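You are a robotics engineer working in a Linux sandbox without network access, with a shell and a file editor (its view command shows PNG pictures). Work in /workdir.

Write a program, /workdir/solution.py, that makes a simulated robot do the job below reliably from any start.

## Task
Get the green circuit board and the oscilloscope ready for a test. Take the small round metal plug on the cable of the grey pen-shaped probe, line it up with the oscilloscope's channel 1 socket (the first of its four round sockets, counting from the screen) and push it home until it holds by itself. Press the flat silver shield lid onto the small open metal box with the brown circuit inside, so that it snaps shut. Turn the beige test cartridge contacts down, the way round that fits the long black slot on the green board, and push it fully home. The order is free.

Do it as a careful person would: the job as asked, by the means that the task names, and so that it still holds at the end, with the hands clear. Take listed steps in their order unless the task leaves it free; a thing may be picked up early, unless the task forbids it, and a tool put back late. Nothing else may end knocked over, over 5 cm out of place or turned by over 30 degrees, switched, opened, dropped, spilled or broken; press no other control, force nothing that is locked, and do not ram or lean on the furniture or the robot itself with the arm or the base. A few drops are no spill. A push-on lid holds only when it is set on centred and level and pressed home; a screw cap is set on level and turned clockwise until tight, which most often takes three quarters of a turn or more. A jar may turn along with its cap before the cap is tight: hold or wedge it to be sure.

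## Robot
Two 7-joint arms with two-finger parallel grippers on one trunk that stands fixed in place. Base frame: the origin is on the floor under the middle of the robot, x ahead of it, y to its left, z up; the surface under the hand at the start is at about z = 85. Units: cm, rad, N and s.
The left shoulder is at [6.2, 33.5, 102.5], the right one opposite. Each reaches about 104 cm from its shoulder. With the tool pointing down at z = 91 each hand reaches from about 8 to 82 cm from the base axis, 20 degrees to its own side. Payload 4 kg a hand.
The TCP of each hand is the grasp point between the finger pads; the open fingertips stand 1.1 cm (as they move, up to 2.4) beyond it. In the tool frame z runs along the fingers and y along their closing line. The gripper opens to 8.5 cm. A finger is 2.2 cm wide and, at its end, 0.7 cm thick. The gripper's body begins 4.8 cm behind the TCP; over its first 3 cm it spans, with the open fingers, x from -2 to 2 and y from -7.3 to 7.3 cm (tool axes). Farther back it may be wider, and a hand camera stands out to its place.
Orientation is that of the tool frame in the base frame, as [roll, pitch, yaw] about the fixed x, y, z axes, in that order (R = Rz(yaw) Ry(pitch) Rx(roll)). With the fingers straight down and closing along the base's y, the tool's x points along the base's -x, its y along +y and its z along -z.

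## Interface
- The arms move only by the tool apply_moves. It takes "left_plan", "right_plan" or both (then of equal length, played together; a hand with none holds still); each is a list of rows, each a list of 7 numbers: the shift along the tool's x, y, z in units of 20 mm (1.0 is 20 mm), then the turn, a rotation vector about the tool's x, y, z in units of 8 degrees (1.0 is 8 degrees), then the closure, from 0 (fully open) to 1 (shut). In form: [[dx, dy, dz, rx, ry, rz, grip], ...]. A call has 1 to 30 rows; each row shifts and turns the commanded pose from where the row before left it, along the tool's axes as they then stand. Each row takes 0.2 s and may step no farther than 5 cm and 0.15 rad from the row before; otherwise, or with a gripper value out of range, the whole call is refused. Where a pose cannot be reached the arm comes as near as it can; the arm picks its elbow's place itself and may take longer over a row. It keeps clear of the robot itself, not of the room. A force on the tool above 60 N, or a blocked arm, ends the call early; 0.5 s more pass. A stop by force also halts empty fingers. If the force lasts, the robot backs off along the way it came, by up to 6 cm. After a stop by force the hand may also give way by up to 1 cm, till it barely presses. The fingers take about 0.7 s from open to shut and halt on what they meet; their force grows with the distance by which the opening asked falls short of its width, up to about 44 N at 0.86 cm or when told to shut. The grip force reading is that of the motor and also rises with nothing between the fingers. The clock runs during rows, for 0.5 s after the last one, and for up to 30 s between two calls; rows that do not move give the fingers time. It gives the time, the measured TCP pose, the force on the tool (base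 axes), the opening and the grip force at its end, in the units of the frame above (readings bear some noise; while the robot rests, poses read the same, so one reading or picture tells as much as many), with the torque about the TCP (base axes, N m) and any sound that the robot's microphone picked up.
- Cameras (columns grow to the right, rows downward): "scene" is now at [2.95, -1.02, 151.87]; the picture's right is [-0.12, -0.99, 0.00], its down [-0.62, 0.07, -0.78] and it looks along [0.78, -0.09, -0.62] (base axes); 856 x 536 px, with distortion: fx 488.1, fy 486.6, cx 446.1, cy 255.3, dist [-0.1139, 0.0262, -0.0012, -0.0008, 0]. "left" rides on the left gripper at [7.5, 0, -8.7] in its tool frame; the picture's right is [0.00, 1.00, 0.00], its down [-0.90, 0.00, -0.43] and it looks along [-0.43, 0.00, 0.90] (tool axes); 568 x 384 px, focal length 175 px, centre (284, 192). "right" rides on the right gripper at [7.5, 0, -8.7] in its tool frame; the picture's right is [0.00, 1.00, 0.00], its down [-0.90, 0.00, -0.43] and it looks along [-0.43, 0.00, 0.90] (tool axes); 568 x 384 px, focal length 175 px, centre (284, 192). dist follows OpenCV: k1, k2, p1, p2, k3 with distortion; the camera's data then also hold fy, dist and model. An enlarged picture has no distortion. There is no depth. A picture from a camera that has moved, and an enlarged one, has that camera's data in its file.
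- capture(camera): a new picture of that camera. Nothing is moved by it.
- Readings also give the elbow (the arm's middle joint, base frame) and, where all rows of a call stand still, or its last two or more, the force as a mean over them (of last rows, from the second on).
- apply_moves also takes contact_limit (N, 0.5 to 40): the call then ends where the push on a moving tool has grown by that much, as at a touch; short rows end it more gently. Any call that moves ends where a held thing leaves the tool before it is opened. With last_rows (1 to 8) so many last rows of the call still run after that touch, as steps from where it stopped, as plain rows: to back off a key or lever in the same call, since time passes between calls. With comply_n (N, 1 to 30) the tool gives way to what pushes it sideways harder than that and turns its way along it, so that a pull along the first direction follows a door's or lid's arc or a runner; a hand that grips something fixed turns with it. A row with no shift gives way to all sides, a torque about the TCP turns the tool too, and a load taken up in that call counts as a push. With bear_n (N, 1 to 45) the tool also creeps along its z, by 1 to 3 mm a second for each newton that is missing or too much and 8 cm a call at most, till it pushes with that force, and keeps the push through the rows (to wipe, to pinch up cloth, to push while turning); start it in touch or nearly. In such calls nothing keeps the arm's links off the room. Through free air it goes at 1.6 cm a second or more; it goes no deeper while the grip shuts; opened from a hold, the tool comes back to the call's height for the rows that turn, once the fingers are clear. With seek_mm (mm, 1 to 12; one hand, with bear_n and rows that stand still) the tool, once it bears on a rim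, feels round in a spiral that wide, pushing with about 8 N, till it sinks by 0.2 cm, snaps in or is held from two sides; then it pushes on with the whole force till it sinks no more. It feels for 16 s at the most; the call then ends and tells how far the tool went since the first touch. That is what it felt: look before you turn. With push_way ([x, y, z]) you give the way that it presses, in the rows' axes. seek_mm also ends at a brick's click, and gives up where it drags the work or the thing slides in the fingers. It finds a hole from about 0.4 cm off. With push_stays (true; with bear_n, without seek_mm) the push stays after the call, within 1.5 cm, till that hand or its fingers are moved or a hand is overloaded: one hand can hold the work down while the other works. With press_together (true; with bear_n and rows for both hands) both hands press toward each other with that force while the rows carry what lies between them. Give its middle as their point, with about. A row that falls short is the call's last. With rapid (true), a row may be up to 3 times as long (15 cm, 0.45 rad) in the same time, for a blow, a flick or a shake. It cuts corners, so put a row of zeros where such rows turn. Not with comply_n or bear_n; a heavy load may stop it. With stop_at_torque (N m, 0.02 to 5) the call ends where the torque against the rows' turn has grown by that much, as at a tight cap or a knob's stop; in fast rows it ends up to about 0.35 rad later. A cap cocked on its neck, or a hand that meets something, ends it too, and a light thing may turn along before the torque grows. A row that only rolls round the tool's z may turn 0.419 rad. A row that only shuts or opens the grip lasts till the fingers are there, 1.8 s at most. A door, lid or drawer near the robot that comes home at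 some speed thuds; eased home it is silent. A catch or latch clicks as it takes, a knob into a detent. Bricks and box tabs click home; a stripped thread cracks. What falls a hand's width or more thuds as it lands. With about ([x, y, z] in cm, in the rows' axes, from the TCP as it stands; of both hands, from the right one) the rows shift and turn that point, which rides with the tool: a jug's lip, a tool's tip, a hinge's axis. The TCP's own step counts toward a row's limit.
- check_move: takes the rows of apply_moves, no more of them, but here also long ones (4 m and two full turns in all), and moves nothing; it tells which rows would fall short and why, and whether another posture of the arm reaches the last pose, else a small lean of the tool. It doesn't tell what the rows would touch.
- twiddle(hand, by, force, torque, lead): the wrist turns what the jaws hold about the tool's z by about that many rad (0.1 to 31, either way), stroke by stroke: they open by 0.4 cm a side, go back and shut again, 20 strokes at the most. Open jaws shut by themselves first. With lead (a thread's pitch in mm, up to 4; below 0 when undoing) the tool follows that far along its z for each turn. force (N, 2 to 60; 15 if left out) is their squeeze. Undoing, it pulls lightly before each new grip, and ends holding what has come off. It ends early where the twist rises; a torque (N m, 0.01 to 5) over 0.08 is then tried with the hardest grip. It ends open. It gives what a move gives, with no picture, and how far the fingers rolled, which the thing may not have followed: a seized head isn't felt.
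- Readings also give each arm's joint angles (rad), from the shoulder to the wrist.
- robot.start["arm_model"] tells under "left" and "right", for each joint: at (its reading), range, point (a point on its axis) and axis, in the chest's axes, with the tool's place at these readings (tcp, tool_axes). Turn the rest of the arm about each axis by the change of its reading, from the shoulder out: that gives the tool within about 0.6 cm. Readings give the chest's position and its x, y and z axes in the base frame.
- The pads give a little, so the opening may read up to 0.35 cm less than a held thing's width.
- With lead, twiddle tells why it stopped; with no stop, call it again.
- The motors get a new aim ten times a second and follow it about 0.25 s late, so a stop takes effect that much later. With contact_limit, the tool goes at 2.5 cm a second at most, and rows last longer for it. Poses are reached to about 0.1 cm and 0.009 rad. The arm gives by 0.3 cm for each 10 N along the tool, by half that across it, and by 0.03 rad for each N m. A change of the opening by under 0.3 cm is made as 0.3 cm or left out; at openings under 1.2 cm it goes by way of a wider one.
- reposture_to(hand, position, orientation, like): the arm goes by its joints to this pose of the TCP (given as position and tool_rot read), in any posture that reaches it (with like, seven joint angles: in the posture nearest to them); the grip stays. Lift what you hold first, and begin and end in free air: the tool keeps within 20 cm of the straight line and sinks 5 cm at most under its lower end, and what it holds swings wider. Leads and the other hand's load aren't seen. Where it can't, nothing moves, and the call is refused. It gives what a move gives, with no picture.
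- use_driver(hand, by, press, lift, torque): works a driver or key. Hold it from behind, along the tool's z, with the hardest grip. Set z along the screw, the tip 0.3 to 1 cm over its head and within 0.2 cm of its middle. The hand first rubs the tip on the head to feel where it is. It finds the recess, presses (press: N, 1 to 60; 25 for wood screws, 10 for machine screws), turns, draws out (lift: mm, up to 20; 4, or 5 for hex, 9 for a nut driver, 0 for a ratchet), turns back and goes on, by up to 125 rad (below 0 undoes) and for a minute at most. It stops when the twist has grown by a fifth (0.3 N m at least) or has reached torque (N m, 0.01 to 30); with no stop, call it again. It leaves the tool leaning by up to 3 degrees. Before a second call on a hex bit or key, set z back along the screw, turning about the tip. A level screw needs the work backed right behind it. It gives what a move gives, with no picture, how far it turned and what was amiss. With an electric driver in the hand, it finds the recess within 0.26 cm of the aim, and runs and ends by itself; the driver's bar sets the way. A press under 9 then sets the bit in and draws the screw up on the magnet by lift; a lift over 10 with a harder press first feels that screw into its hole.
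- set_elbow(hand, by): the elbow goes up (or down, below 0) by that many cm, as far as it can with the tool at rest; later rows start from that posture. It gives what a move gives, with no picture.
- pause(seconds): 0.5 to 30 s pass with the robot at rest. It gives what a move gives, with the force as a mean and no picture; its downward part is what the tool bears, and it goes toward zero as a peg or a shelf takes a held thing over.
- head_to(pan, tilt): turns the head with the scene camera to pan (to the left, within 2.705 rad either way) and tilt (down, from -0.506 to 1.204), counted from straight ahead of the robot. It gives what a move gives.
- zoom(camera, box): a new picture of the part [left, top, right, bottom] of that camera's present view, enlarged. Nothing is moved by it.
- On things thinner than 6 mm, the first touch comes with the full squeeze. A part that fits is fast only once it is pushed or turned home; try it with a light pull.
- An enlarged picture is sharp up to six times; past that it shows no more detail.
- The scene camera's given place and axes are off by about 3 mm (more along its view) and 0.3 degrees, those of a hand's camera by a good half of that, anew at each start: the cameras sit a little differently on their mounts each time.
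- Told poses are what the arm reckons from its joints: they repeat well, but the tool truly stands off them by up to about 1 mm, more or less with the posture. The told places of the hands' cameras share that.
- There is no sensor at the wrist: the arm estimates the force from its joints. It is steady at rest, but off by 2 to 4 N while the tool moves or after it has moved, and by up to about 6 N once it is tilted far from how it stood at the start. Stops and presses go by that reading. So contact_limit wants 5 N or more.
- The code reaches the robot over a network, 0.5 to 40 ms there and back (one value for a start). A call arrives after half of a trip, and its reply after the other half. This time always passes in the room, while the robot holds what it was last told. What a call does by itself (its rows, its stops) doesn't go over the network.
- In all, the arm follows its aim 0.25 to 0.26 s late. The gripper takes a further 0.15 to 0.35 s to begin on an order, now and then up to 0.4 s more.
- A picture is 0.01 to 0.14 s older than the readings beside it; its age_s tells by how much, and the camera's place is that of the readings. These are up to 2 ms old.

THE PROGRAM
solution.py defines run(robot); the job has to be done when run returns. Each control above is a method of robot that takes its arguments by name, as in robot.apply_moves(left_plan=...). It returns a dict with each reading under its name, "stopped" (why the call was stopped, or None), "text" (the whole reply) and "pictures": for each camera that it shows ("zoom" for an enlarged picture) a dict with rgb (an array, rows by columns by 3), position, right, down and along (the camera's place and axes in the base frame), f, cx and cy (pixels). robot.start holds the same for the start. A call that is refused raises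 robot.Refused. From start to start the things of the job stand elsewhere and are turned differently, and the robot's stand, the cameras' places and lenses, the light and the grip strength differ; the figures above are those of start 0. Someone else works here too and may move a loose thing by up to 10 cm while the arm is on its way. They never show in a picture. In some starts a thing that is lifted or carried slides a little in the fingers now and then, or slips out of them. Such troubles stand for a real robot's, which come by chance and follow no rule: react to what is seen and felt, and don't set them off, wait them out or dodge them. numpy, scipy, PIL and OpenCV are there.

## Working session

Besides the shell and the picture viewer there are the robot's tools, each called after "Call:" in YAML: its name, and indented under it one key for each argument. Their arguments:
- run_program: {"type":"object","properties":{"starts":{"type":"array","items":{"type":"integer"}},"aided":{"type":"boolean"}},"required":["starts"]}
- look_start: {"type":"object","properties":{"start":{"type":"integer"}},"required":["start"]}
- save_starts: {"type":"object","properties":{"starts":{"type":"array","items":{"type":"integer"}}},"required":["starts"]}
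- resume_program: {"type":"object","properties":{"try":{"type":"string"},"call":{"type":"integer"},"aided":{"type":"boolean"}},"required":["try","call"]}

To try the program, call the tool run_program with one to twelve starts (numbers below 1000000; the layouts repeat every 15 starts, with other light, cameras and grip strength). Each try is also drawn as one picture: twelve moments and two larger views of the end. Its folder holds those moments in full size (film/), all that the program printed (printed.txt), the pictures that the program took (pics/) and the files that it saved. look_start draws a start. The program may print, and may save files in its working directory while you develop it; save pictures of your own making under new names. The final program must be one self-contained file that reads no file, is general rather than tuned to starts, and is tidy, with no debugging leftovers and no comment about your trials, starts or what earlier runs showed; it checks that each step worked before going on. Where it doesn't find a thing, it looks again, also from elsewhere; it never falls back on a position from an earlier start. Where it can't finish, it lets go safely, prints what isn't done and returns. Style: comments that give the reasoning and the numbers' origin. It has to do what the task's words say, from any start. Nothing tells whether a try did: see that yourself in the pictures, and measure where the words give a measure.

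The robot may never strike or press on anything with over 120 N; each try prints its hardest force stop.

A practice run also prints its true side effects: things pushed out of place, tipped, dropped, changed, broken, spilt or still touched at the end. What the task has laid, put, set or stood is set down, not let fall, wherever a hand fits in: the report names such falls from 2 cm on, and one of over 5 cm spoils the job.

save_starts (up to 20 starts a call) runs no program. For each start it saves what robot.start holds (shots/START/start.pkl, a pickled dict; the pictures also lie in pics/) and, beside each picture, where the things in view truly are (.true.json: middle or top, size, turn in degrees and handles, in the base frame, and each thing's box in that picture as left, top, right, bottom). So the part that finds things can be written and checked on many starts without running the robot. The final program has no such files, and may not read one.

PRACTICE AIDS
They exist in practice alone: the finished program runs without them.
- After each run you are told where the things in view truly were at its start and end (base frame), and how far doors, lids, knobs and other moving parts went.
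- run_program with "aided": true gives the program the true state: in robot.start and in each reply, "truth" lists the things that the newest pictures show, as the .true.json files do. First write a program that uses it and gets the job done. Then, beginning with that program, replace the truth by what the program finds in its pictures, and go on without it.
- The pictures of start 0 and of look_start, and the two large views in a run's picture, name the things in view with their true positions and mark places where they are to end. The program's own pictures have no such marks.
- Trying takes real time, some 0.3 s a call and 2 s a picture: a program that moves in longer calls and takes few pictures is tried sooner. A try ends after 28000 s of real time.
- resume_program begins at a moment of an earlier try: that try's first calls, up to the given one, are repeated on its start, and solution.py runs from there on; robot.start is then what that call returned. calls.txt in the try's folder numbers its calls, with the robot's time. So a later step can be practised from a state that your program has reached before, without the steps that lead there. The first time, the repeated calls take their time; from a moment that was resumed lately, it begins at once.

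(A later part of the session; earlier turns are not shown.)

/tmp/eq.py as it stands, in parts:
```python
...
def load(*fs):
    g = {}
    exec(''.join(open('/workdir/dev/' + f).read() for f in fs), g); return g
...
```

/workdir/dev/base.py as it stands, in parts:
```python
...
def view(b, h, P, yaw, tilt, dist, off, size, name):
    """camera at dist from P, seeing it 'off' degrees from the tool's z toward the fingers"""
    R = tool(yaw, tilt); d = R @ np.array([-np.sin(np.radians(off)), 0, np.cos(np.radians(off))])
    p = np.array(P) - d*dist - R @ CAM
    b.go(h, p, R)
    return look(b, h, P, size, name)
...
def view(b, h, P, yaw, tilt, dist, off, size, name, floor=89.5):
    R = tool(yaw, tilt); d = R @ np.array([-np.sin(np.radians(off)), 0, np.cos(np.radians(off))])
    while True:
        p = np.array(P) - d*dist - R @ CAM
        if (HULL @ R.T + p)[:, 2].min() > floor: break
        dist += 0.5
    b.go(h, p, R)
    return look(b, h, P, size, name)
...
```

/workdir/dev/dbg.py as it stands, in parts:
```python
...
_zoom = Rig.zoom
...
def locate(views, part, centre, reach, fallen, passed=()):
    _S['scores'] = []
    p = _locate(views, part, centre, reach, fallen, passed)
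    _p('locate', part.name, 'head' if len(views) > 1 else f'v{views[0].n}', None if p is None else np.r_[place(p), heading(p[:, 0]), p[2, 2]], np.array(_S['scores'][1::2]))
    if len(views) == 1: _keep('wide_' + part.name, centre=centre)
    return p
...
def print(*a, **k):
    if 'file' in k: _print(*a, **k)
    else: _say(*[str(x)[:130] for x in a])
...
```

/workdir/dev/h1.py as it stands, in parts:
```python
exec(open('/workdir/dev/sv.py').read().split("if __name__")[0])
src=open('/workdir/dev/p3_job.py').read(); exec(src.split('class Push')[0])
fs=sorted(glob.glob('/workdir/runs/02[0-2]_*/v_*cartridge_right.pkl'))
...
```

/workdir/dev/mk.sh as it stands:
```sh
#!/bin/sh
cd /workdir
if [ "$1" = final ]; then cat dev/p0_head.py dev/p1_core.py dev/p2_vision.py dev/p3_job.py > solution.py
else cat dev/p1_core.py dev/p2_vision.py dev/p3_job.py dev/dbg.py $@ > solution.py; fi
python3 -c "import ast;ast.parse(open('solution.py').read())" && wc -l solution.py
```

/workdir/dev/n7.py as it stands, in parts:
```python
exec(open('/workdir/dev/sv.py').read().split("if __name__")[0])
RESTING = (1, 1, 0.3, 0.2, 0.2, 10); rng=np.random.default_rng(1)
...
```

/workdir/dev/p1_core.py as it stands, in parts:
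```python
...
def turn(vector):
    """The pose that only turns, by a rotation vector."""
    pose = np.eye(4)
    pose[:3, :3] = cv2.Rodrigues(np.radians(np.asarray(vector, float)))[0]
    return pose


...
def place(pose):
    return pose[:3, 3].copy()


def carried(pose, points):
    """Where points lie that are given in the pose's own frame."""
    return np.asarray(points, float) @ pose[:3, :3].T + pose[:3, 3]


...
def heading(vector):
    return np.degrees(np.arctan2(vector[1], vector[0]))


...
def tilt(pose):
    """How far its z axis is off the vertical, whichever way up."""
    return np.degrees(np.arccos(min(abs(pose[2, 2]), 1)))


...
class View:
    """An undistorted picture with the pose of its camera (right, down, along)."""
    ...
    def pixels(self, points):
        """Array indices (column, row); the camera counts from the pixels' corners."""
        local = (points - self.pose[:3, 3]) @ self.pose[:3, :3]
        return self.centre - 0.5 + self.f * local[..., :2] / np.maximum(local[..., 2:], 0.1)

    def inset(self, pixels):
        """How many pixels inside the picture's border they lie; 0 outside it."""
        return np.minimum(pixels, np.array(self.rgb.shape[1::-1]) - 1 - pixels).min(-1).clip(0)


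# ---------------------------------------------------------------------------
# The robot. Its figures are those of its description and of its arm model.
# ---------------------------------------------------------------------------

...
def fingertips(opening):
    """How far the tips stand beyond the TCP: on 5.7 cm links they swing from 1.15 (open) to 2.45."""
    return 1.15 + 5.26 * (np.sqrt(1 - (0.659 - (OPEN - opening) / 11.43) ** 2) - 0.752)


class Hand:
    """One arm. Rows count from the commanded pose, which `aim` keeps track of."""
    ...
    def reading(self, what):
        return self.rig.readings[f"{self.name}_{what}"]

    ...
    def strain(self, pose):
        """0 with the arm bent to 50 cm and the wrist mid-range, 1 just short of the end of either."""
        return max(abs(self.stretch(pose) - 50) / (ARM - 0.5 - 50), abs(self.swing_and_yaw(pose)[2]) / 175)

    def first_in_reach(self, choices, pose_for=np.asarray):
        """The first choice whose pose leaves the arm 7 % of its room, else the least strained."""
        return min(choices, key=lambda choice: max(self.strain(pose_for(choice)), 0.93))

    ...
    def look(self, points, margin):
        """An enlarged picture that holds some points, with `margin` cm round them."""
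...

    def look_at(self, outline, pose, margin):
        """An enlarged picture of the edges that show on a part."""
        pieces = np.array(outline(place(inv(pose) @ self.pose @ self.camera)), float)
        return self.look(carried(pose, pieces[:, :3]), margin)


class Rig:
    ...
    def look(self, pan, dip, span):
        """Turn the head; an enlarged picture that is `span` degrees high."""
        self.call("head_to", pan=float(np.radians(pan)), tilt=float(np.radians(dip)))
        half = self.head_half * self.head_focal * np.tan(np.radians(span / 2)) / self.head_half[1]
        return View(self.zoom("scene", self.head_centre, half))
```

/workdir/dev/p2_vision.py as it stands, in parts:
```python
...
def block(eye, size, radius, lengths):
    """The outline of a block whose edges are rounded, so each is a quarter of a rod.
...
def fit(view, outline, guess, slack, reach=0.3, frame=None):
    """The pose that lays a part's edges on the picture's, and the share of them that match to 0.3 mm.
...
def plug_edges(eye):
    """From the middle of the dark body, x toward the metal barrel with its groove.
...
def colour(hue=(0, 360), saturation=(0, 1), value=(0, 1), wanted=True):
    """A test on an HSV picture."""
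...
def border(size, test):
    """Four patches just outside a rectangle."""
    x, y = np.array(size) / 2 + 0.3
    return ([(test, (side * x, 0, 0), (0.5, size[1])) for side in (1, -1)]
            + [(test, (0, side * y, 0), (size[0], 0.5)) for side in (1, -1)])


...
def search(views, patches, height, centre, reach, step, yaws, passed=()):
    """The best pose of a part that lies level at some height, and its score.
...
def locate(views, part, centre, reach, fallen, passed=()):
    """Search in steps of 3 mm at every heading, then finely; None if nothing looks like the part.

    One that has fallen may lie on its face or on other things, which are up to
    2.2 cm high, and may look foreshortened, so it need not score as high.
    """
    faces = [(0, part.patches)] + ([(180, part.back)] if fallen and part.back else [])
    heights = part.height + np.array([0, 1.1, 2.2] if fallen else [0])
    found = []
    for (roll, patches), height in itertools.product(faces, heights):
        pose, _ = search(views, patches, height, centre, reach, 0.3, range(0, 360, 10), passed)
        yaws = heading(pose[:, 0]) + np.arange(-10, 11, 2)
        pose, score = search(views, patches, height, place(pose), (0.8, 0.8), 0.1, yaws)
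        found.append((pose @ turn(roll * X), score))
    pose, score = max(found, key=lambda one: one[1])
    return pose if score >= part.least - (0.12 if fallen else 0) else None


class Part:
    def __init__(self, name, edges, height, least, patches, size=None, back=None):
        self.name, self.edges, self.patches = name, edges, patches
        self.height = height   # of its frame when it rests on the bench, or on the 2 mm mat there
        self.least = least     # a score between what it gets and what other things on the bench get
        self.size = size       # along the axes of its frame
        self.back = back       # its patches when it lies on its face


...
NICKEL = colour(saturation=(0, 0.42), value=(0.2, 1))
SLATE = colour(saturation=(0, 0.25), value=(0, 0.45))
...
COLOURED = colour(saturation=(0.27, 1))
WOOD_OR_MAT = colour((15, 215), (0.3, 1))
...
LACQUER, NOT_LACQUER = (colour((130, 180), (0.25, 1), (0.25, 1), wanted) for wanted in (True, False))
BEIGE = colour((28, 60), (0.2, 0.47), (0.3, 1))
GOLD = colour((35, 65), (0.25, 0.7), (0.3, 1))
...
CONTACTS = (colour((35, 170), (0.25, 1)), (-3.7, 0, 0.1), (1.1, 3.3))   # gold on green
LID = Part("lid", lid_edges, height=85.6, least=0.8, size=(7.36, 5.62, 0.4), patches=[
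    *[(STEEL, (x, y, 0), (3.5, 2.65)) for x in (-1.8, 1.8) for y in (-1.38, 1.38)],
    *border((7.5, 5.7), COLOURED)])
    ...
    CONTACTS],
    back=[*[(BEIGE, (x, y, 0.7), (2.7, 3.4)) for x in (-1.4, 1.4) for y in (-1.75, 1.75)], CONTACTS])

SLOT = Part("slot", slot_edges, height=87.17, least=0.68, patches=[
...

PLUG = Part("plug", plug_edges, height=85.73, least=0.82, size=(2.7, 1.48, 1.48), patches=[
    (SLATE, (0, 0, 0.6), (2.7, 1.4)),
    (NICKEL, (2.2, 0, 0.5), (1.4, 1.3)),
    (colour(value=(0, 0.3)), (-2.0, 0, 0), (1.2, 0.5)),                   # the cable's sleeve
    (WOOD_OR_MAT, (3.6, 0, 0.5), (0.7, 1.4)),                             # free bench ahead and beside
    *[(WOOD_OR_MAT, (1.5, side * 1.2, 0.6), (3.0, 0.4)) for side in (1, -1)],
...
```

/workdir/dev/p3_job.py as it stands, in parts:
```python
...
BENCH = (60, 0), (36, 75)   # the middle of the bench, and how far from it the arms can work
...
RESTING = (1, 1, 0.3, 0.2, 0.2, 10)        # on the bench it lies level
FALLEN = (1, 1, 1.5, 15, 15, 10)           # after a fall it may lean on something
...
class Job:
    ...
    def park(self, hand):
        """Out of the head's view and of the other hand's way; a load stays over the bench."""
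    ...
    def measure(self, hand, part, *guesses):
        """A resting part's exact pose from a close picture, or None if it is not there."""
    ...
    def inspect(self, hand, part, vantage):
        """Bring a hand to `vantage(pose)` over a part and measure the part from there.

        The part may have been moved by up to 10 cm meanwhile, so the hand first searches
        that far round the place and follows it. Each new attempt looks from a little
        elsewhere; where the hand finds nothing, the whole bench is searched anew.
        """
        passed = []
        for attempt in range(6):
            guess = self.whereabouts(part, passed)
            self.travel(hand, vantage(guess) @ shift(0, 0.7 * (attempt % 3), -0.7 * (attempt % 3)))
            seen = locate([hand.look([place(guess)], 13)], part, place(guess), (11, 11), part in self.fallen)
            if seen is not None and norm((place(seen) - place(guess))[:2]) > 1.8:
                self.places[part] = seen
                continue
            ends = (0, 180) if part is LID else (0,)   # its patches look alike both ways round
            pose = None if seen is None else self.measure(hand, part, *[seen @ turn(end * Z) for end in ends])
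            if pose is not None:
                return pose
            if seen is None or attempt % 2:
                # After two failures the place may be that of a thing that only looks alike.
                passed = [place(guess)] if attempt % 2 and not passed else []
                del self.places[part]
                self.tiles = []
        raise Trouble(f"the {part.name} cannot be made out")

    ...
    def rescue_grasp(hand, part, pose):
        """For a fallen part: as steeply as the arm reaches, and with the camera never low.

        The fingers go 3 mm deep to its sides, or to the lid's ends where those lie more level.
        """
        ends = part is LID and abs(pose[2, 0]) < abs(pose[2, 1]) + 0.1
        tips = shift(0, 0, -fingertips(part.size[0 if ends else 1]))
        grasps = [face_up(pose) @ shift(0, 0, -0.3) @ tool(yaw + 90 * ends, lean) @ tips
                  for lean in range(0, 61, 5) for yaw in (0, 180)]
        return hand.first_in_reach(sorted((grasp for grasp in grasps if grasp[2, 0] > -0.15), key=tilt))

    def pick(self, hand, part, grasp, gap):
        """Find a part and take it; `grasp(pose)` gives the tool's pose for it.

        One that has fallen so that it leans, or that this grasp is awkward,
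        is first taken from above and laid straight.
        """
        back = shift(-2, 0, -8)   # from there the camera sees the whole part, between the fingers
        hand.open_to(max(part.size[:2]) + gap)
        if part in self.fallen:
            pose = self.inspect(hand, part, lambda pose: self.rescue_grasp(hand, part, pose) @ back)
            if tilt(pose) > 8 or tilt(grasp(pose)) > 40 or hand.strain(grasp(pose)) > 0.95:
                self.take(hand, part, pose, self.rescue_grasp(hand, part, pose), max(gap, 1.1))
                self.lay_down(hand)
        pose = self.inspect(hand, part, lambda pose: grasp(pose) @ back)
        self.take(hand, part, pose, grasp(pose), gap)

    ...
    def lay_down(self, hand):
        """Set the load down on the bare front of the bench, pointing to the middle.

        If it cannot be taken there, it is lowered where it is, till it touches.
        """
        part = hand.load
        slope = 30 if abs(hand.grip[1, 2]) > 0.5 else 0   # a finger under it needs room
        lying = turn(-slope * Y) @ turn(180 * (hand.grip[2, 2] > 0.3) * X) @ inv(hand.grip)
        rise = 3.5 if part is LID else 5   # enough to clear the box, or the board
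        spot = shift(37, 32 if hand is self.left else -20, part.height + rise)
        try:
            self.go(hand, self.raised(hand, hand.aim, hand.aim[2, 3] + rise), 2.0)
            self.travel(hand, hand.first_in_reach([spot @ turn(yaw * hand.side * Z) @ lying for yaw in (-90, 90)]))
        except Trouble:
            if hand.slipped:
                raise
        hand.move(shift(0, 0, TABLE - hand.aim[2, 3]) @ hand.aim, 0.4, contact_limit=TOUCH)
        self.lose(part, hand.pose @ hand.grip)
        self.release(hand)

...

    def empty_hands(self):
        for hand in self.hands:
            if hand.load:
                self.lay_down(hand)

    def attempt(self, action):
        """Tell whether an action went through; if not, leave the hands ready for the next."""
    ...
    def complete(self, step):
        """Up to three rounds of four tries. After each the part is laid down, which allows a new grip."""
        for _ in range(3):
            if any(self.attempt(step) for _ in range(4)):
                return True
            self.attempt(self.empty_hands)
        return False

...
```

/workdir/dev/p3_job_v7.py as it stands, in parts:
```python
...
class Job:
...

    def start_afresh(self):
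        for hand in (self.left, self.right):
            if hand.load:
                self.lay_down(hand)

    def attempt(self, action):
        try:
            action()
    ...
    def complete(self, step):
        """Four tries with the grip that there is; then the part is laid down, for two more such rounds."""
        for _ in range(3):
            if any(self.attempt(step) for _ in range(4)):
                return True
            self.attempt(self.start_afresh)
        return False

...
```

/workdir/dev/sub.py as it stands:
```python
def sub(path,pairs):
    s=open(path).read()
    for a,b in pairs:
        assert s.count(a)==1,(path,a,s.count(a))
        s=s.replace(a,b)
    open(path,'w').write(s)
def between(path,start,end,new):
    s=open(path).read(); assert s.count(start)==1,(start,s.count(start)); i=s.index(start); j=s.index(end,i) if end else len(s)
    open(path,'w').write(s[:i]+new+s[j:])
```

```bash
cd /workdir; python3 - <<'EOF'
import pickle, numpy as np
s = pickle.load(open('shots/0/start.pkl', 'rb'))
m = s['arm_model']['right']
print(m.keys() if isinstance(m, dict) else type(m))
for j in m['joints'] if 'joints' in m else m: print(j)
EOF
sed -n '/STAGED/,$p' runs/032_start66/log.txt | cut -c1-200 | head -14;  sed -n '/STAGED/,$p' runs/032_start72/log.txt | cut -c1-200 | head -14; sed -n '/STAGED/,$p' runs/032_start58/log.txt | cut -c1-200 | head -14
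```

```text
dict_keys(['at', 'range', 'point', 'axis', 'slides', 'tcp', 'tool_axes'])
at
range
point
axis
slides
tcp
tool_axes
 54.9 #36 STAGED DROP ('cartL', 0.5) [60.62 29.13 92.63]
 57.3 #38 Trouble: staged drop.
 64.0 locate cartridge v7 None [0.42 0.42 0.39 0.47 0.44 0.4 ]
 78.1 locate cartridge head [ 60.44  31.83  85.9  -34.     1.  ] [0.84 0.84 0.83 0.48 0.48 0.49]
 85.1 unfold left [-37.  -8.  10.  95.  -2.  83.  16.] [-2. 20. -1. 72.  1. 88.  0.] 7.0 s
 87.0 locate cartridge v8 None [0.43 0.42 0.39 0.47 0.45 0.41]
101.2 locate cartridge head [ 58.44  30.83  88.1  -32.     1.  ] [0.63 0.79 0.83 0.39 0.45 0.49]
108.5 unfold left [-29.  -8.  16.  96.  -0.  83.  15.] [-1. 20.  1. 72. -0. 88.  1.] 7.3 s
110.2 locate cartridge v9 None [0.45 0.45 0.43 0.47 0.45 0.43]
124.7 locate cartridge head [ 60.44  31.83  85.9  -34.     1.  ] [0.84 0.84 0.83 0.48 0.48 0.49]
131.5 unfold left [-26.  -8.  18.  96.   0.  83.  15.] [-1. 21. -1. 71.  0. 89.  1.] 6.8 s
133.4 locate cartridge v10 None [0.42 0.41 0.38 0.47 0.45 0.41]
147.6 locate cartridge head [ 58.44  30.83  88.1  -32.     1.  ] [0.63 0.79 0.83 0.39 0.45 0.49]
154.6 unfold left [-29.  -8.  16.  95.  -0.  83.  15.] [-0. 20.  1. 72. -0. 88.  1.] 7.0 s
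 57.6 #37 STAGED DROP ('plug', 3) [66.07  4.13 97.9 ]
 59.9 #39 Trouble: staged drop.
 67.1 locate plug v7 [  73.68   13.91   85.73 -142.      1.  ] [0.82 0.79 0.78]
 70.0 locate plug v8 [  74.18   13.61   85.73 -160.      1.  ] [0.81 0.8  0.81]
 70.0 measure plug v9 [  73.84   13.29   88.2  -151.97   33.34] match [0.7  0.67 0.67 0.64]
 75.5 measure plug v10 None match [0.82 0.79 0.76 0.76]
 75.5 #51 Trouble: the plug is no longer under the hand.
 82.0 locate plug v11 [ 75.64  13.99  85.73 -16.     1.  ] [0.84 0.82 0.79]
 85.3 locate plug v12 [ 75.64  13.99  85.73 -18.     1.  ] [0.84 0.81 0.78]
 85.3 measure plug v13 None match [0.61 0.61 0.58 0.58]
104.4 locate plug head [  71.58   13.21   87.93 -162.      1.  ] [0.84 0.86 0.87]
114.2 locate plug v14 [ 75.68  13.81  85.73 -14.     1.  ] [0.84 0.82 0.8 ]
116.9 locate plug v15 [ 75.68  14.01  85.73 -16.     1.  ] [0.83 0.81 0.78]
116.9 measure plug v16 None match [0.58 0.55 0.55 0.55]
 86.4 #53 STAGED DROP ('cartR', 0.3) [50.36  0.73 95.87]
 88.6 #55 Trouble: staged drop.
 97.8 unfold left [-90.  -8. -33.  95.  -9.  84.  27.] [-2. 20. -2. 72.  1. 88.  0.] 4.7 s
102.4 locate cartridge v9 [ 53.85   1.51  85.9  -58.     1.  ] [0.69 0.61 0.53 0.35 0.32 0.28]
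105.2 #64 Trouble: the left hand cannot reach [52.  3. 96.].
114.4 #70 Trouble: the left hand cannot reach [53.  3. 95.].
121.7 locate cartridge v10 [43.05 -3.09 88.1  -8.   -1.  ] [0.91 0.79 0.65 0.91 0.98 0.98]
124.8 locate cartridge v11 [39.65 -5.99 85.9  84.   -1.  ] [0.79 0.79 0.78 0.99 0.99 0.98]
129.1 locate cartridge v12 [ 32.25   1.11  85.9  170.    -1.  ] [0.33 0.38 0.39 0.95 0.94 0.93]
138.6 locate cartridge v13 [38.85 -1.09 85.9   0.   -1.  ] [0.66 0.62 0.6  0.99 0.98 0.98]
145.4 locate cartridge v14 [ 38.75  -4.79  85.9  180.    -1.  ] [0.73 0.7  0.67 0.97 0.96 0.95]
152.1 locate cartridge v15 [ 39.55  -4.59  85.9  100.    -1.  ] [0.35 0.36 0.52 0.99 0.99 0.99]
152.1 measure cartridge v16 None match [0.27 0.25 0.25 0.25]
152.1 #89 Trouble: the cartridge cannot be made out.
```

```bash
cd /workdir; python3 - <<'EOF'
import pickle, numpy as np, cv2, glob
fs = [sorted(glob.glob('runs/032_start66/v_*_wide_cartridge.pkl'))[1], 'runs/032_start71/v_08_wide_plug.pkl', 'runs/032_start71/v_10_wide_plug.pkl', 'runs/032_start72/v_08_wide_plug.pkl', sorted(glob.glob('runs/032_start72/v_*_at_plug.pkl'))[2], 'runs/032_start70/v_11_at_plug.pkl']
print(fs)
t = [pickle.load(open(f, 'rb'))['rgb'] for f in fs]
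t = [cv2.resize(a, (568, 384)) for a in t]
cv2.imwrite('view/m.png', np.vstack([np.hstack(t[i:i+2]) for i in (0, 2, 4)])[..., ::-1])
EOF
```

```text
['runs/032_start66/v_07_wide_cartridge.pkl', 'runs/032_start71/v_08_wide_plug.pkl', 'runs/032_start71/v_10_wide_plug.pkl', 'runs/032_start72/v_08_wide_plug.pkl', 'runs/032_start72/v_09_at_plug.pkl', 'runs/032_start70/v_11_at_plug.pkl']
```

View /workdir/view/m.png

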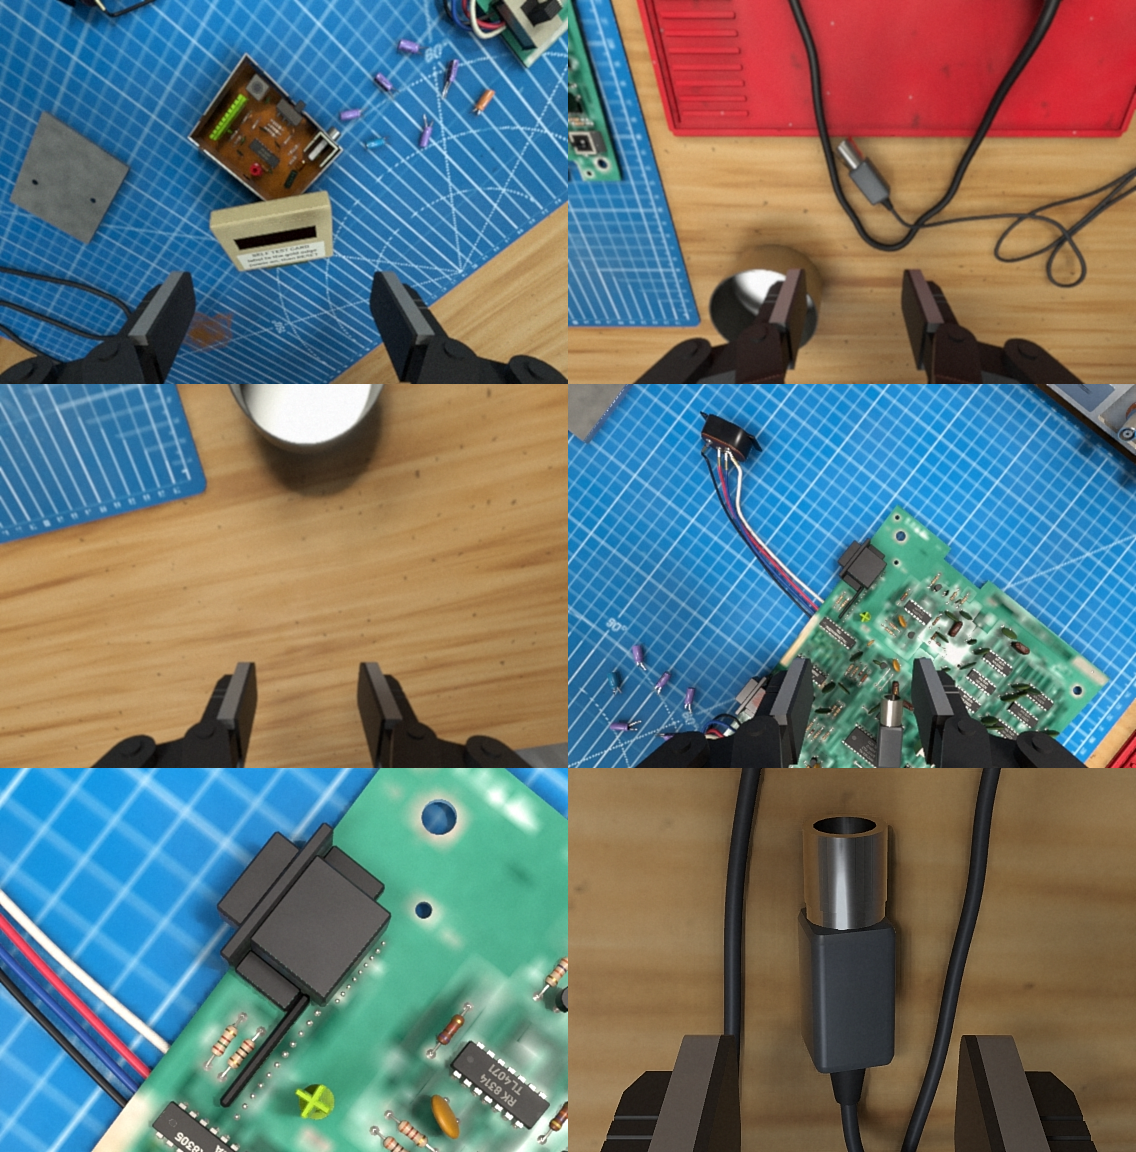

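```bash
cd /workdir; python3 - <<'EOF'
import pickle, numpy as np
np.set_printoptions(precision=2, suppress=True, linewidth=200)
s = pickle.load(open('shots/0/start.pkl', 'rb'))
m = s['arm_model']['right']
print(np.degrees(m['range']).round().tolist()); print(np.array(m['axis']).round(2).tolist())
EOF
sed -n 55,66p runs/032_start70/calls.txt | cut -c1-250; ls runs/031_start16/pics | head -8; ls runs/030_start97/pics | head -12; grep -h "most turned" runs/030_*/log.txt | grep right | cut -c1-100
```

```text
[[-175.0, 175.0], [-126.0, 126.0], [-175.0, 175.0], [2.0, 145.0], [-175.0, 175.0], [-117.0, 117.0], [-175.0, 175.0]]
[[0.0, 0.0, 1.0], [-0.57, 0.82, 0.0], [-0.14, -0.09, -0.99], [-0.59, 0.81, 0.0], [-0.77, -0.56, -0.31], [-0.59, 0.81, -0.0], [-0.0, -0.0, 1.0]]
55 82.4 s apply_moves
56 83.5 s apply_moves
57 84.9 s apply_moves
58 88.0 s apply_moves
59 91.3 s apply_moves
60 92.4 s apply_moves
61 94.3 s apply_moves
62 95.8 s apply_moves
63 96.8 s apply_moves
64 98.1 s apply_moves
65 99.4 s apply_moves
66 100.9 s apply_moves
000_left.json
000_left.png
000_right.json
000_right.png
000_scene.json
000_scene.png
003_zoom.json
003_zoom.png
000_left.json
000_left.png
000_right.json
000_right.png
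000_scene.json
000_scene.png
003_zoom.json
003_zoom.png
007_zoom.json
007_zoom.png
010_zoom.json
010_zoom.png
230.8 most turned shoulder right 124 [  86.   33.   68.  133. -175.   17.  139.]
230.6 most turned shoulder right 121 [  74.   23.   61.  134. -176.   14.  151.]
227.8 most turned shoulder right 121 [  71.   21.   58.  131. -177.    9.  154.]
224.0 most turned shoulder right 120 [  72.   21.   58.  131. -177.    8.  153.]
234.8 most turned shoulder right 118 [  54.   14.   45.  129. -145.    1.  131.]
286.8 most turned shoulder right 159 [  72.   21.   59.  132. -177.   10.  153.]
256.2 most turned shoulder right 124 [  72.   21.   59.  132. -176.   10.  153.]
222.7 most turned shoulder right 154 [ 62.  52.  69.  60. -41.  54. -10.]
222.7 most turned shoulder right 119 [  72.   21.   59.  133. -177.   13.  153.]
289.9 most turned shoulder right 119 [  74.   23.   60.  133. -175.   13.  150.]
221.1 most turned shoulder right 156 [ 59.  45.  59.  68. -31.  46.  -9.]
219.0 most turned shoulder right 117 [  75.   25.   62.  134. -174.   16.  148.]
```

```bash
cd /workdir; grep -H "out of reach\|cannot reach" runs/02[1268]_*/log.txt runs/030_*/log.txt | cut -c6-230 | head -30; echo; grep -h "locate" runs/030_*/log.txt | awk '{k=$3" "($4=="head"?"head":"hand"); s=$NF; gsub(/[\[\]]/,"",s); if(s=="")next; if(!(k in mn)||s<mn[k])mn[k]=s; if(s>mx[k])mx[k]=s} END{for(k in mn)print k, mn[k], mx[k]}' | sort; cat runs/030_start97/pics/010_zoom.json | head -c 600
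```

```text
021_start34/log.txt:361.6 #245 Trouble: the right hand cannot reach [77.  2. 91.].
021_start34/log.txt:    raise Trouble(f"the {hand.name} hand cannot reach {place(goal).round()}")
021_start34/log.txt:<run_path>.Trouble: the right hand cannot reach [75.  2. 97.]
022_start34/log.txt:198.6 #138 Trouble: the right hand cannot reach [83.  6. 92.].
022_start34/log.txt:200.8 #140 Trouble: the right hand cannot reach [81.  6. 95.].
022_start34/log.txt:217.3 #153 Trouble: the right hand cannot reach [83.  6. 92.].
022_start34/log.txt:219.5 #155 Trouble: the right hand cannot reach [81.  6. 95.].
022_start34/log.txt:237.7 #170 Trouble: the right hand cannot reach [84.  6. 90.].
022_start49/log.txt:224.0 #160 Trouble: the right hand cannot reach [83.  6. 92.].
022_start49/log.txt:226.0 #162 Trouble: the right hand cannot reach [81.  6. 95.].
022_start49/log.txt:244.0 #177 Trouble: the right hand cannot reach [84.  6. 90.].
022_start49/log.txt:246.3 #179 Trouble: the right hand cannot reach [81.  6. 95.].

box hand 0.88 0.93
box head 0.75 0.88
cartridge hand 0.9 0.95
cartridge head 0.82 0.93
lid hand 0.91 1.
lid head 0.91 0.99
plug hand 0.96 0.99
plug head 0.96 0.99
slot hand 0.83 0.91
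slot head 0.82 0.89
socket hand 0.59 0.81
socket head 0.79 0.92
{"position": [1.56, -4.83, 151.92], "right": [-0.5598, -0.8286, 0.0], "down": [-0.5094, 0.3441, -0.7888], "along": [0.6536, -0.4416, -0.6147], "f": 1135.2, "cx": 427.7, "cy": 267.3, "age_s": 0.077}
```

```bash
cd /workdir; cat > /tmp/lab.py <<'EOF'
import pickle, glob, numpy as np, cv2
exec(''.join(open('/workdir/dev/' + f).read() for f in ('p1_core.py', 'p2_vision.py', 'p3_job.py')))
np.set_printoptions(precision=2, suppress=True, linewidth=200)
def ld(f):
    d = pickle.load(open(f, 'rb')); return View(d, d['pose']), d
def six(p): return np.r_[place(p), heading(p[:, 0]), tilt(p)]
def meas(view, edges, guesses, fallen=True):
    if fallen:
        leans = [0 * X] + [angle * axis for angle in (-40, -20, 20, 40) for axis in (X, Y)]
        guesses = [*guesses, *(fit(view, edges, g @ turn(l), FALLEN, 0.7)[0] for g in guesses for l in leans)]
    fits = [fit(view, edges, g, RESTING) for g in guesses]
    return max(fits, key=lambda one: one[1] - 0.002 * tilt(one[0]))
def draw(view, edges, pose):
    im = view.rgb.astype(np.uint8).copy(); ps = np.array(edges(carried(inv(pose), place(view.pose))), float)
    for a, b in zip(view.pixels(carried(pose, ps[:, :3] - ps[:, 3:6] * .7)), view.pixels(carried(pose, ps[:, :3] + ps[:, 3:6] * .7))):
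        cv2.line(im, tuple((a * 16).astype(int)), tuple((b * 16).astype(int)), (255, 255, 0), 1, cv2.LINE_AA, 4)
    return im
def mont(t, cols, w=426):
    t = [cv2.resize(a, (w, w * 384 // 568), interpolation=cv2.INTER_AREA) for a in t]; t += [t[0] * 0] * (-len(t) % cols)
    cv2.imwrite('/workdir/view/m.png', np.vstack([np.hstack(t[i:i + cols]) for i in range(0, len(t), cols)])[..., ::-1])
EOF
cat > /tmp/t1.py <<'EOF'
exec(open('/tmp/lab.py').read())
def lying(eye, r=0.2):
    return plug_edges(eye) + [p for p in block(eye, PLUG.size, r, (0.3, 0.3, 0.3)) if p[0] < 1.1 and (p[0] > -1.1 or abs(p[1]) > 0.35)]
fs = sorted(glob.glob('runs/032_start70/v_*_at_plug.pkl'))[:7] + sorted(glob.glob('runs/032_start72/v_*_at_plug.pkl'))[2:5] + sorted(glob.glob('runs/030_start9[23]/v_*_at_plug.pkl'))[:2]
t = []
for f in fs:
    v, d = ld(f); g = d['fits'][0][0]
    p0, q0 = meas(v, plug_edges, [g]); p, q = meas(v, lying, [g])
    print(f[9:-12], six(p0), '%.2f' % q0, six(p), '%.2f' % q); t.append(draw(v, lying, p))
mont(t, 3)
EOF
python3 /tmp/t1.py
```

```text
start70/v_05 [ 70.43 -48.98  85.76   0.02   0.03] 0.91 [ 70.49 -48.99  85.7    0.1    1.82] 0.91
start70/v_06 [ 70.51 -48.94  85.66   0.03   4.52] 0.97 [ 70.39 -48.95  85.83   0.13   0.54] 0.88
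start70/v_10 [ 55.86 -42.28  85.98   7.35  14.11] 0.85 [ 55.84 -42.29  85.92   7.29   0.23] 0.88
start70/v_11 [ 55.83 -42.24  85.86   7.26   2.71] 0.70 [ 55.84 -42.23  85.89   7.21   1.45] 0.78
start70/v_13 [ 37.01 -20.18  85.84  89.64   0.14] 0.85 [ 37.   -20.17  85.86  89.68   0.32] 0.86
start70/v_14 [ 36.98 -20.05  85.9   89.8    0.05] 0.70 [ 36.98 -20.08  85.84  89.8    0.26] 0.76
start70/v_16 [ 36.98 -20.11  85.88  89.63   0.08] 0.82 [ 36.98 -20.12  85.86  89.65   0.13] 0.84
start72/v_09 [  73.84   13.29   88.2  -151.97   33.34] 0.67 [  73.83   12.97   89.24 -178.21   27.37] 0.76
start72/v_10 [  72.17   15.42   94.36 -178.45   62.89] 0.82 [  72.88   14.61   91.51 -175.59   51.57] 0.63
start72/v_13 [ 73.35  14.6   89.52 -16.41  21.98] 0.61 [ 75.83  13.96  86.19 -18.91   4.83] 0.42
start92/v_22 [ 70.48 -59.04  85.67  -0.15   4.87] 1.00 [ 70.37 -59.04  85.87  -0.02   0.21] 0.93
start92/v_23 [ 70.46 -59.02  85.77  -0.11   0.02] 0.97 [ 70.49 -59.03  85.7   -0.26   2.95] 0.98
```

View /workdir/view/m.png

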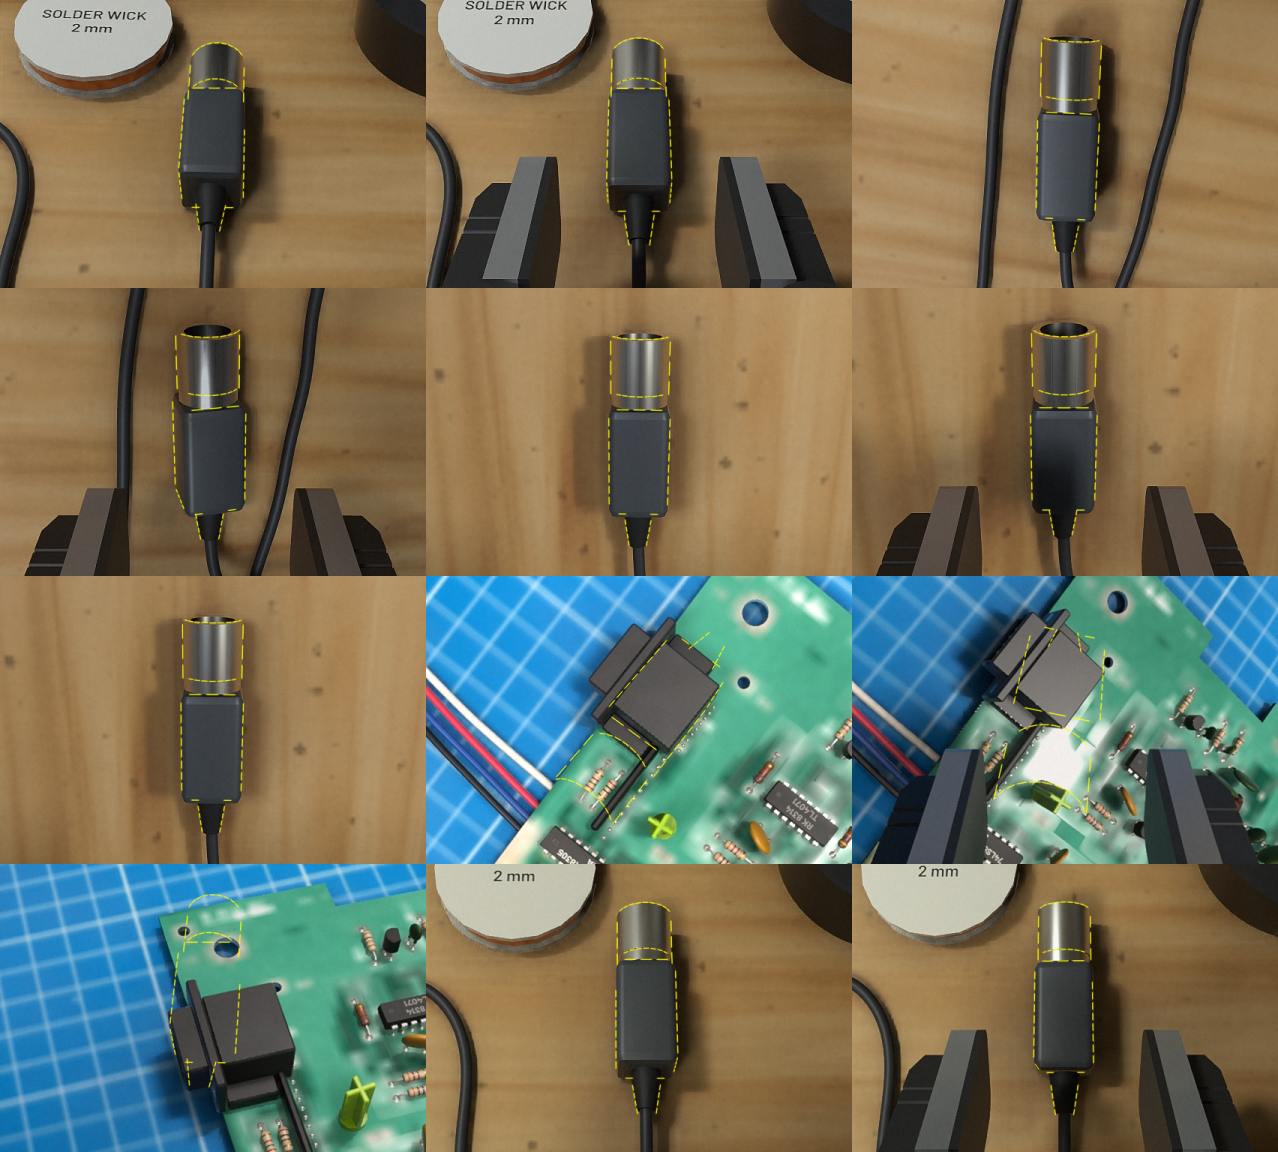

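```bash
cd /workdir; for f in p1_core p2_vision p3_job; do cp dev/$f.py dev/${f}_v8.py; done
python3 - <<'EOF'
exec(open('dev/sub.py').read())
sub('dev/p1_core.py', [
('''        return np.minimum(pixels, np.array(self.rgb.shape[1::-1]) - 1 - pixels).min(-1).clip(0)
''', '''        return np.minimum(pixels, np.array(self.rgb.shape[1::-1]) - 1 - pixels).min(-1).clip(0)

    def blank(self, corners):
        """Give what a body with these corners hides no colour at all."""
        cv2.fillConvexPoly(self.hsv, cv2.convexHull(self.pixels(corners).astype(np.int32)), (0, 0, -1))
'''),
('''    def look_at(self, outline, pose, margin):''', '''    def look_round(self, point, margin):
        """A picture in which to search round a point: without the fingers, which look like grey parts."""
        view, opening = self.look([point], margin), self.reading("opening")
        ends = ((1.2, opening / 2, opening / 2 + 0.9, fingertips(opening)), (2, opening / 2, 7.3, -4.8))
        for side in (1, -1):
            view.blank(carried(self.pose, [(x, side * y, z) for half, inner, outer, z in ends
                                           for x in (-half, half) for y in (inner, outer)]))
        return view

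    def look_at(self, outline, pose, margin):''')])
sub('dev/p2_vision.py', [
('BEIGE = colour((28, 60), (0.2, 0.47), (0.3, 1))', 'BEIGE, NOT_BEIGE = (colour((28, 60), (0.2, 0.47), (0.3, 1), wanted) for wanted in (True, False))'),
('''    back=[*[(BEIGE, (x, y, 0.7), (2.7, 3.4)) for x in (-1.4, 1.4) for y in (-1.75, 1.75)], CONTACTS])''',
 '''    back=[*[(BEIGE, (x, y, 0.7), (2.7, 3.4)) for x in (-1.4, 1.4) for y in (-1.75, 1.75)],
          CONTACTS, *border((6.2, 7.6), NOT_BEIGE)])''')])
EOF
cat > /tmp/t2.py <<'EOF'
exec(open('/tmp/lab.py').read())
import json, sys
def tiles(run):
    out = []
    for f in sorted(glob.glob(run + '/pics/*_zoom.png')):
        im = cv2.imread(f)[..., ::-1]
        if im.shape[1] > 800: out.append(View(dict(json.load(open(f[:-3] + 'json')), rgb=im)))
    return out[:6]
new = [(COLOURED if t is WOOD_OR_MAT else t, a, s) for t, a, s in PLUG.patches]
def best(v, patches, passed=()):
    p, _ = search(v, patches, PLUG.height, *BENCH, .3, range(0, 360, 10), passed)
    return search(v, patches, PLUG.height, place(p), (.8, .8), .1, heading(p[:, 0]) + np.arange(-10, 11, 2))
for run in sorted(glob.glob('runs/030_*')) + ['runs/026_start85', 'runs/026_start79']:
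    v = tiles(run); s = run[-8:]
    for patches in (PLUG.patches, new):
        p, a = best(v, patches); q, b = best(v, patches, [place(p)])
        s += '  | %s %.2f  false %s %.2f' % (place(p)[:2].round(), a, place(q)[:2].round(), b)
    print(s, flush=True)
EOF
time python3 /tmp/t2.py
```

```text
start100  | [ 70. -48.] 0.99  false [75. 18.] 0.87  | [ 70. -48.] 0.99  false [ 63. -60.] 0.96
start102  | [ 71. -54.] 0.98  false [76. 14.] 0.88  | [ 71. -54.] 0.98  false [ 64. -67.] 0.96
start103  | [ 70. -54.] 0.98  false [ 64. -67.] 0.88  | [ 70. -54.] 0.98  false [ 63. -67.] 0.97
start104  | [ 70. -53.] 0.98  false [77. 13.] 0.86  | [ 70. -53.] 0.99  false [ 63. -66.] 0.95
_start92  | [ 71. -58.] 0.98  false [76.  9.] 0.86  | [ 64. -70.] 0.97  false [ 71. -58.] 0.98
_start93  | [ 70. -54.] 0.99  false [76. 13.] 0.87  | [ 70. -54.] 0.99  false [ 64. -67.] 0.93
_start94  | [ 70. -54.] 0.98  false [ 77. -60.] 0.86  | [ 70. -54.] 0.98  false [ 65. -61.] 0.87
_start95  | [ 70. -59.] 0.97  false [75.  8.] 0.88  | [ 62. -71.] 0.98  false [ 70. -59.] 0.97
_start96  | [ 71. -54.] 0.99  false [76. 13.] 0.86  | [ 71. -54.] 0.99  false [ 64. -67.] 0.92
_start97  | [ 71. -54.] 0.96  false [76. 14.] 0.88  | [ 71. -54.] 0.96  false [ 64. -66.] 0.95
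_start98  | [ 71. -64.] 0.98  false [76.  3.] 0.85  | [ 71. -64.] 0.99  false [76.  3.] 0.87
_start99  | [ 71. -54.] 0.99  false [76. 14.] 0.87  | [ 71. -54.] 0.99  false [ 64. -66.] 0.95
_start85  | [ 70. -48.] 0.98  false [74. 18.] 0.87  | [ 70. -48.] 0.98  false [ 63. -60.] 0.90
_start79  | [ 70. -53.] 0.99  false [69.  4.] 0.85  | [ 70. -53.] 0.99  false [ 64. -66.] 0.95
real	2m34.892s
user	2m29.571s
sys	0m4.088s
```

```bash
cd /workdir; python3 - <<'EOF'
exec(open('dev/sub.py').read())
sub('dev/p2_vision.py', [
('''    faces = [(0, part.patches)] + ([(180, part.back)] if fallen and part.back else [])
''', '''    looks = [(0, part.patches), *(part.fallen_looks if fallen else ())]
'''),
('itertools.product(faces, heights)', 'itertools.product(looks, heights)'),
('''patches, size=None, back=None):''', '''patches, size=None, fallen_looks=()):'''),
('''        self.height = height   # of its frame when it rests on the bench, or on the 2 mm mat there
        self.least = least     # a score between what it gets and what other things on the bench get
        self.size = size       # along the axes of its frame
        self.back = back       # its patches when it lies on its face
''', '''        self.height = height               # of its frame when it rests on the bench, or on the 2 mm mat there
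        self.least = least                 # the lowest score that counts as found, well under its usual one
        self.size = size                   # along the axes of its frame
        self.fallen_looks = fallen_looks   # other ways in which it may lie: a roll, and its patches then
'''),
('''    back=[*[(BEIGE, (x, y, 0.7), (2.7, 3.4)) for x in (-1.4, 1.4) for y in (-1.75, 1.75)],
          CONTACTS, *border((6.2, 7.6), NOT_BEIGE)])''',
'''    fallen_looks=[(180, [*[(BEIGE, (x, y, 0.7), (2.7, 3.4)) for x in (-1.4, 1.4) for y in (-1.75, 1.75)],
                         CONTACTS, *border((6.2, 7.6), NOT_BEIGE)])])''')])
s = open('dev/p2_vision.py').read()
s = s[:s.index('PLUG = Part("plug"')] + '''
def plug_patches(ground):
    return [(SLATE, (0, 0, 0.6), (2.7, 1.4)),
            (NICKEL, (2.2, 0, 0.5), (1.4, 1.3)),
            (colour(value=(0, 0.3)), (-2.0, 0, 0), (1.2, 0.5)),           # the cable's sleeve
            (ground, (3.6, 0, 0.5), (0.7, 1.4)),                          # free ground ahead and beside
            *[(ground, (1.5, side * 1.2, 0.6), (3.0, 0.4)) for side in (1, -1)],
            *[(ground, (-3.8, side * 0.55, -0.3), (1.6, 0.4)) for side in (1, -1)]]


# Red ground counts only after a fall, for pliers with red handles look much like a plug on it.
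PLUG = Part("plug", plug_edges, height=85.73, least=0.82, size=(2.7, 1.48, 1.48),
            patches=plug_patches(WOOD_OR_MAT), fallen_looks=[(0, plug_patches(COLOURED))])
'''
open('dev/p2_vision.py', 'w').write(s)
sub('dev/p3_job.py', [
('''            seen = locate([hand.look([place(guess)], 13)], part, place(guess), (11, 11), part in self.fallen)
            if seen is not None and norm((place(seen) - place(guess))[:2]) > 1.8:
                self.places[part] = seen
                continue
            ends = (0, 180) if part is LID else (0,)   # its patches look alike both ways round
            pose = None if seen is None else self.measure(hand, part, *[seen @ turn(end * Z) for end in ends])
''', '''            seen = locate([hand.look_round(place(guess), 13)], part, place(guess), (11, 11), part in self.fallen)
            if seen is not None and norm((place(seen) - place(guess))[:2]) > 1.8:
                self.places[part] = seen
                continue
            near = guess if seen is None else seen     # where its colours do not show, its edges still may
            ends = (0, 180) if part is LID else (0,)   # its patches look alike both ways round
            pose = self.measure(hand, part, *[near @ turn(end * Z) for end in ends])
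'''),
('''        return hand.first_in_reach(sorted((grasp for grasp in grasps if grasp[2, 0] > -0.15), key=tilt))
''', '''        return hand.first_in_reach(sorted((grasp for grasp in grasps if grasp[2, 0] > -0.15),
                                          key=lambda grasp: (round(tilt(grasp)), hand.strain(grasp))))
'''),
('''        One that has fallen so that it leans, or that this grasp is awkward,
        is first taken from above and laid straight.
        """
''', '''        One that has fallen so that it leans, or that this grasp is out of reach,
        is first taken from above and laid straight.
        """
        self.park(self.right if hand is self.left else self.left)
'''),
('''tilt(pose) > 8 or tilt(grasp(pose)) > 40 or hand.strain''', '''tilt(pose) > 8 or hand.strain'''),
('''32 if hand is self.left else -20''', '''32 if hand is self.left else -5'''),
('''    def empty_hands(self):
        for hand in self.hands:
            if hand.load:
                self.lay_down(hand)
''', '''    def start_afresh(self):
        """Lay down what is held and forget where things are, lest a bad grip or a false find go on failing."""
        for hand in self.hands:
            if hand.load:
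                self.lay_down(hand)
        self.places, self.tiles = {}, []
'''),
('''        """Up to three rounds of four tries. After each the part is laid down, which allows a new grip."""''', '''        """Up to three rounds of four tries; the hands are empty after each."""'''),
('self.attempt(self.empty_hands)', 'self.attempt(self.start_afresh)')])
sub('dev/dbg.py', [("'head' if len(views) > 1 else", "'head' if len(views) != 1 else")])
EOF
sh dev/mk.sh final
cat > /tmp/t3.py <<'EOF'
exec(open('/tmp/lab.py').read())
def blanked(v, d, opening):
    h = Hand.__new__(Hand); h.look = lambda *a: v; h.reading = lambda w: opening
    Hand.pose = property(lambda s: d['tcp']); return h.look_round(None, 0)
t = []
for f, o, fallen in [('032_start71/v_08_wide_plug', 4.4, 1), ('032_start71/v_10_wide_plug', 4.4, 1), ('032_start72/v_07_wide_plug', 4.4, 1), ('032_start66/v_07_wide_cartridge', 7.85, 1), ('032_start58/v_10_wide_cartridge', 7.85, 1), ('032_start58/v_09_wide_cartridge', 7.85, 1),
     ('030_start97/v_03_wide_box', 8.5, 0), ('030_start97/v_05_wide_lid', 8.46, 0), ('030_start97/v_11_wide_cartridge', 7.85, 0), ('030_start97/v_17_wide_slot', 1.4, 0), ('030_start97/v_21_wide_plug', 4.4, 0), ('030_start97/v_25_wide_socket', 1.48, 0)]:
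    v, d = ld('runs/' + f + '.pkl'); part = globals()[f.split('_')[-1].upper()]
    a = locate([v], part, d['centre'], (11, 11), fallen); v = blanked(v, d, o); b = locate([v], part, d['centre'], (11, 11), fallen)
    print(f, None if a is None else six(a), None if b is None else six(b))
    im = v.rgb.astype(np.uint8) if b is None else draw(v, part.edges, b); m = v.hsv[..., 2] < 0; im[m] = im[m] * .6 + (100, 0, 100); t.append(im)
mont(t, 3)
EOF
python3 /tmp/t3.py
```

```text
1405 solution.py
032_start71/v_08_wide_plug [ 47.2  -21.28  86.83  20.     0.  ] [  57.9   -15.18   85.73 -126.      0.  ]
032_start71/v_10_wide_plug [ 27.2  -11.18  85.73  30.     0.  ] None
032_start72/v_07_wide_plug [  73.68   13.81   85.73 -142.      0.  ] [  73.68   13.81   85.73 -142.      0.  ]
032_start66/v_07_wide_cartridge [  59.34   29.73   85.9  -132.      0.  ] [  59.34   29.73   85.9  -132.      0.  ]
032_start58/v_10_wide_cartridge [ 53.85   1.61  85.9  -58.     0.  ] [ 53.85   1.61  85.9  -58.     0.  ]
032_start58/v_09_wide_cartridge [ 53.85   1.51  85.9  -58.     0.  ] [ 53.85   1.51  85.9  -58.     0.  ]
030_start97/v_03_wide_box [ 51.2   37.    87.39 130.     0.  ] [ 51.2   37.    87.39 130.     0.  ]
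030_start97/v_05_wide_lid [72.5 37.5 85.6 90.   0. ] [72.5 37.5 85.6 90.   0. ]
030_start97/v_11_wide_cartridge [87.8 49.  85.9  0.   0. ] [87.8 49.  85.9  0.   0. ]
030_start97/v_17_wide_slot [60.1   4.8  87.17  0.    0.  ] [60.1   4.8  87.17  0.    0.  ]
030_start97/v_21_wide_plug [ 70.5  -54.1   85.73   2.     0.  ] [ 70.5  -54.1   85.73   2.     0.  ]
030_start97/v_25_wide_socket [90.    5.8  88.25  0.    0.  ] [90.    5.8  88.25  0.    0.  ]
```

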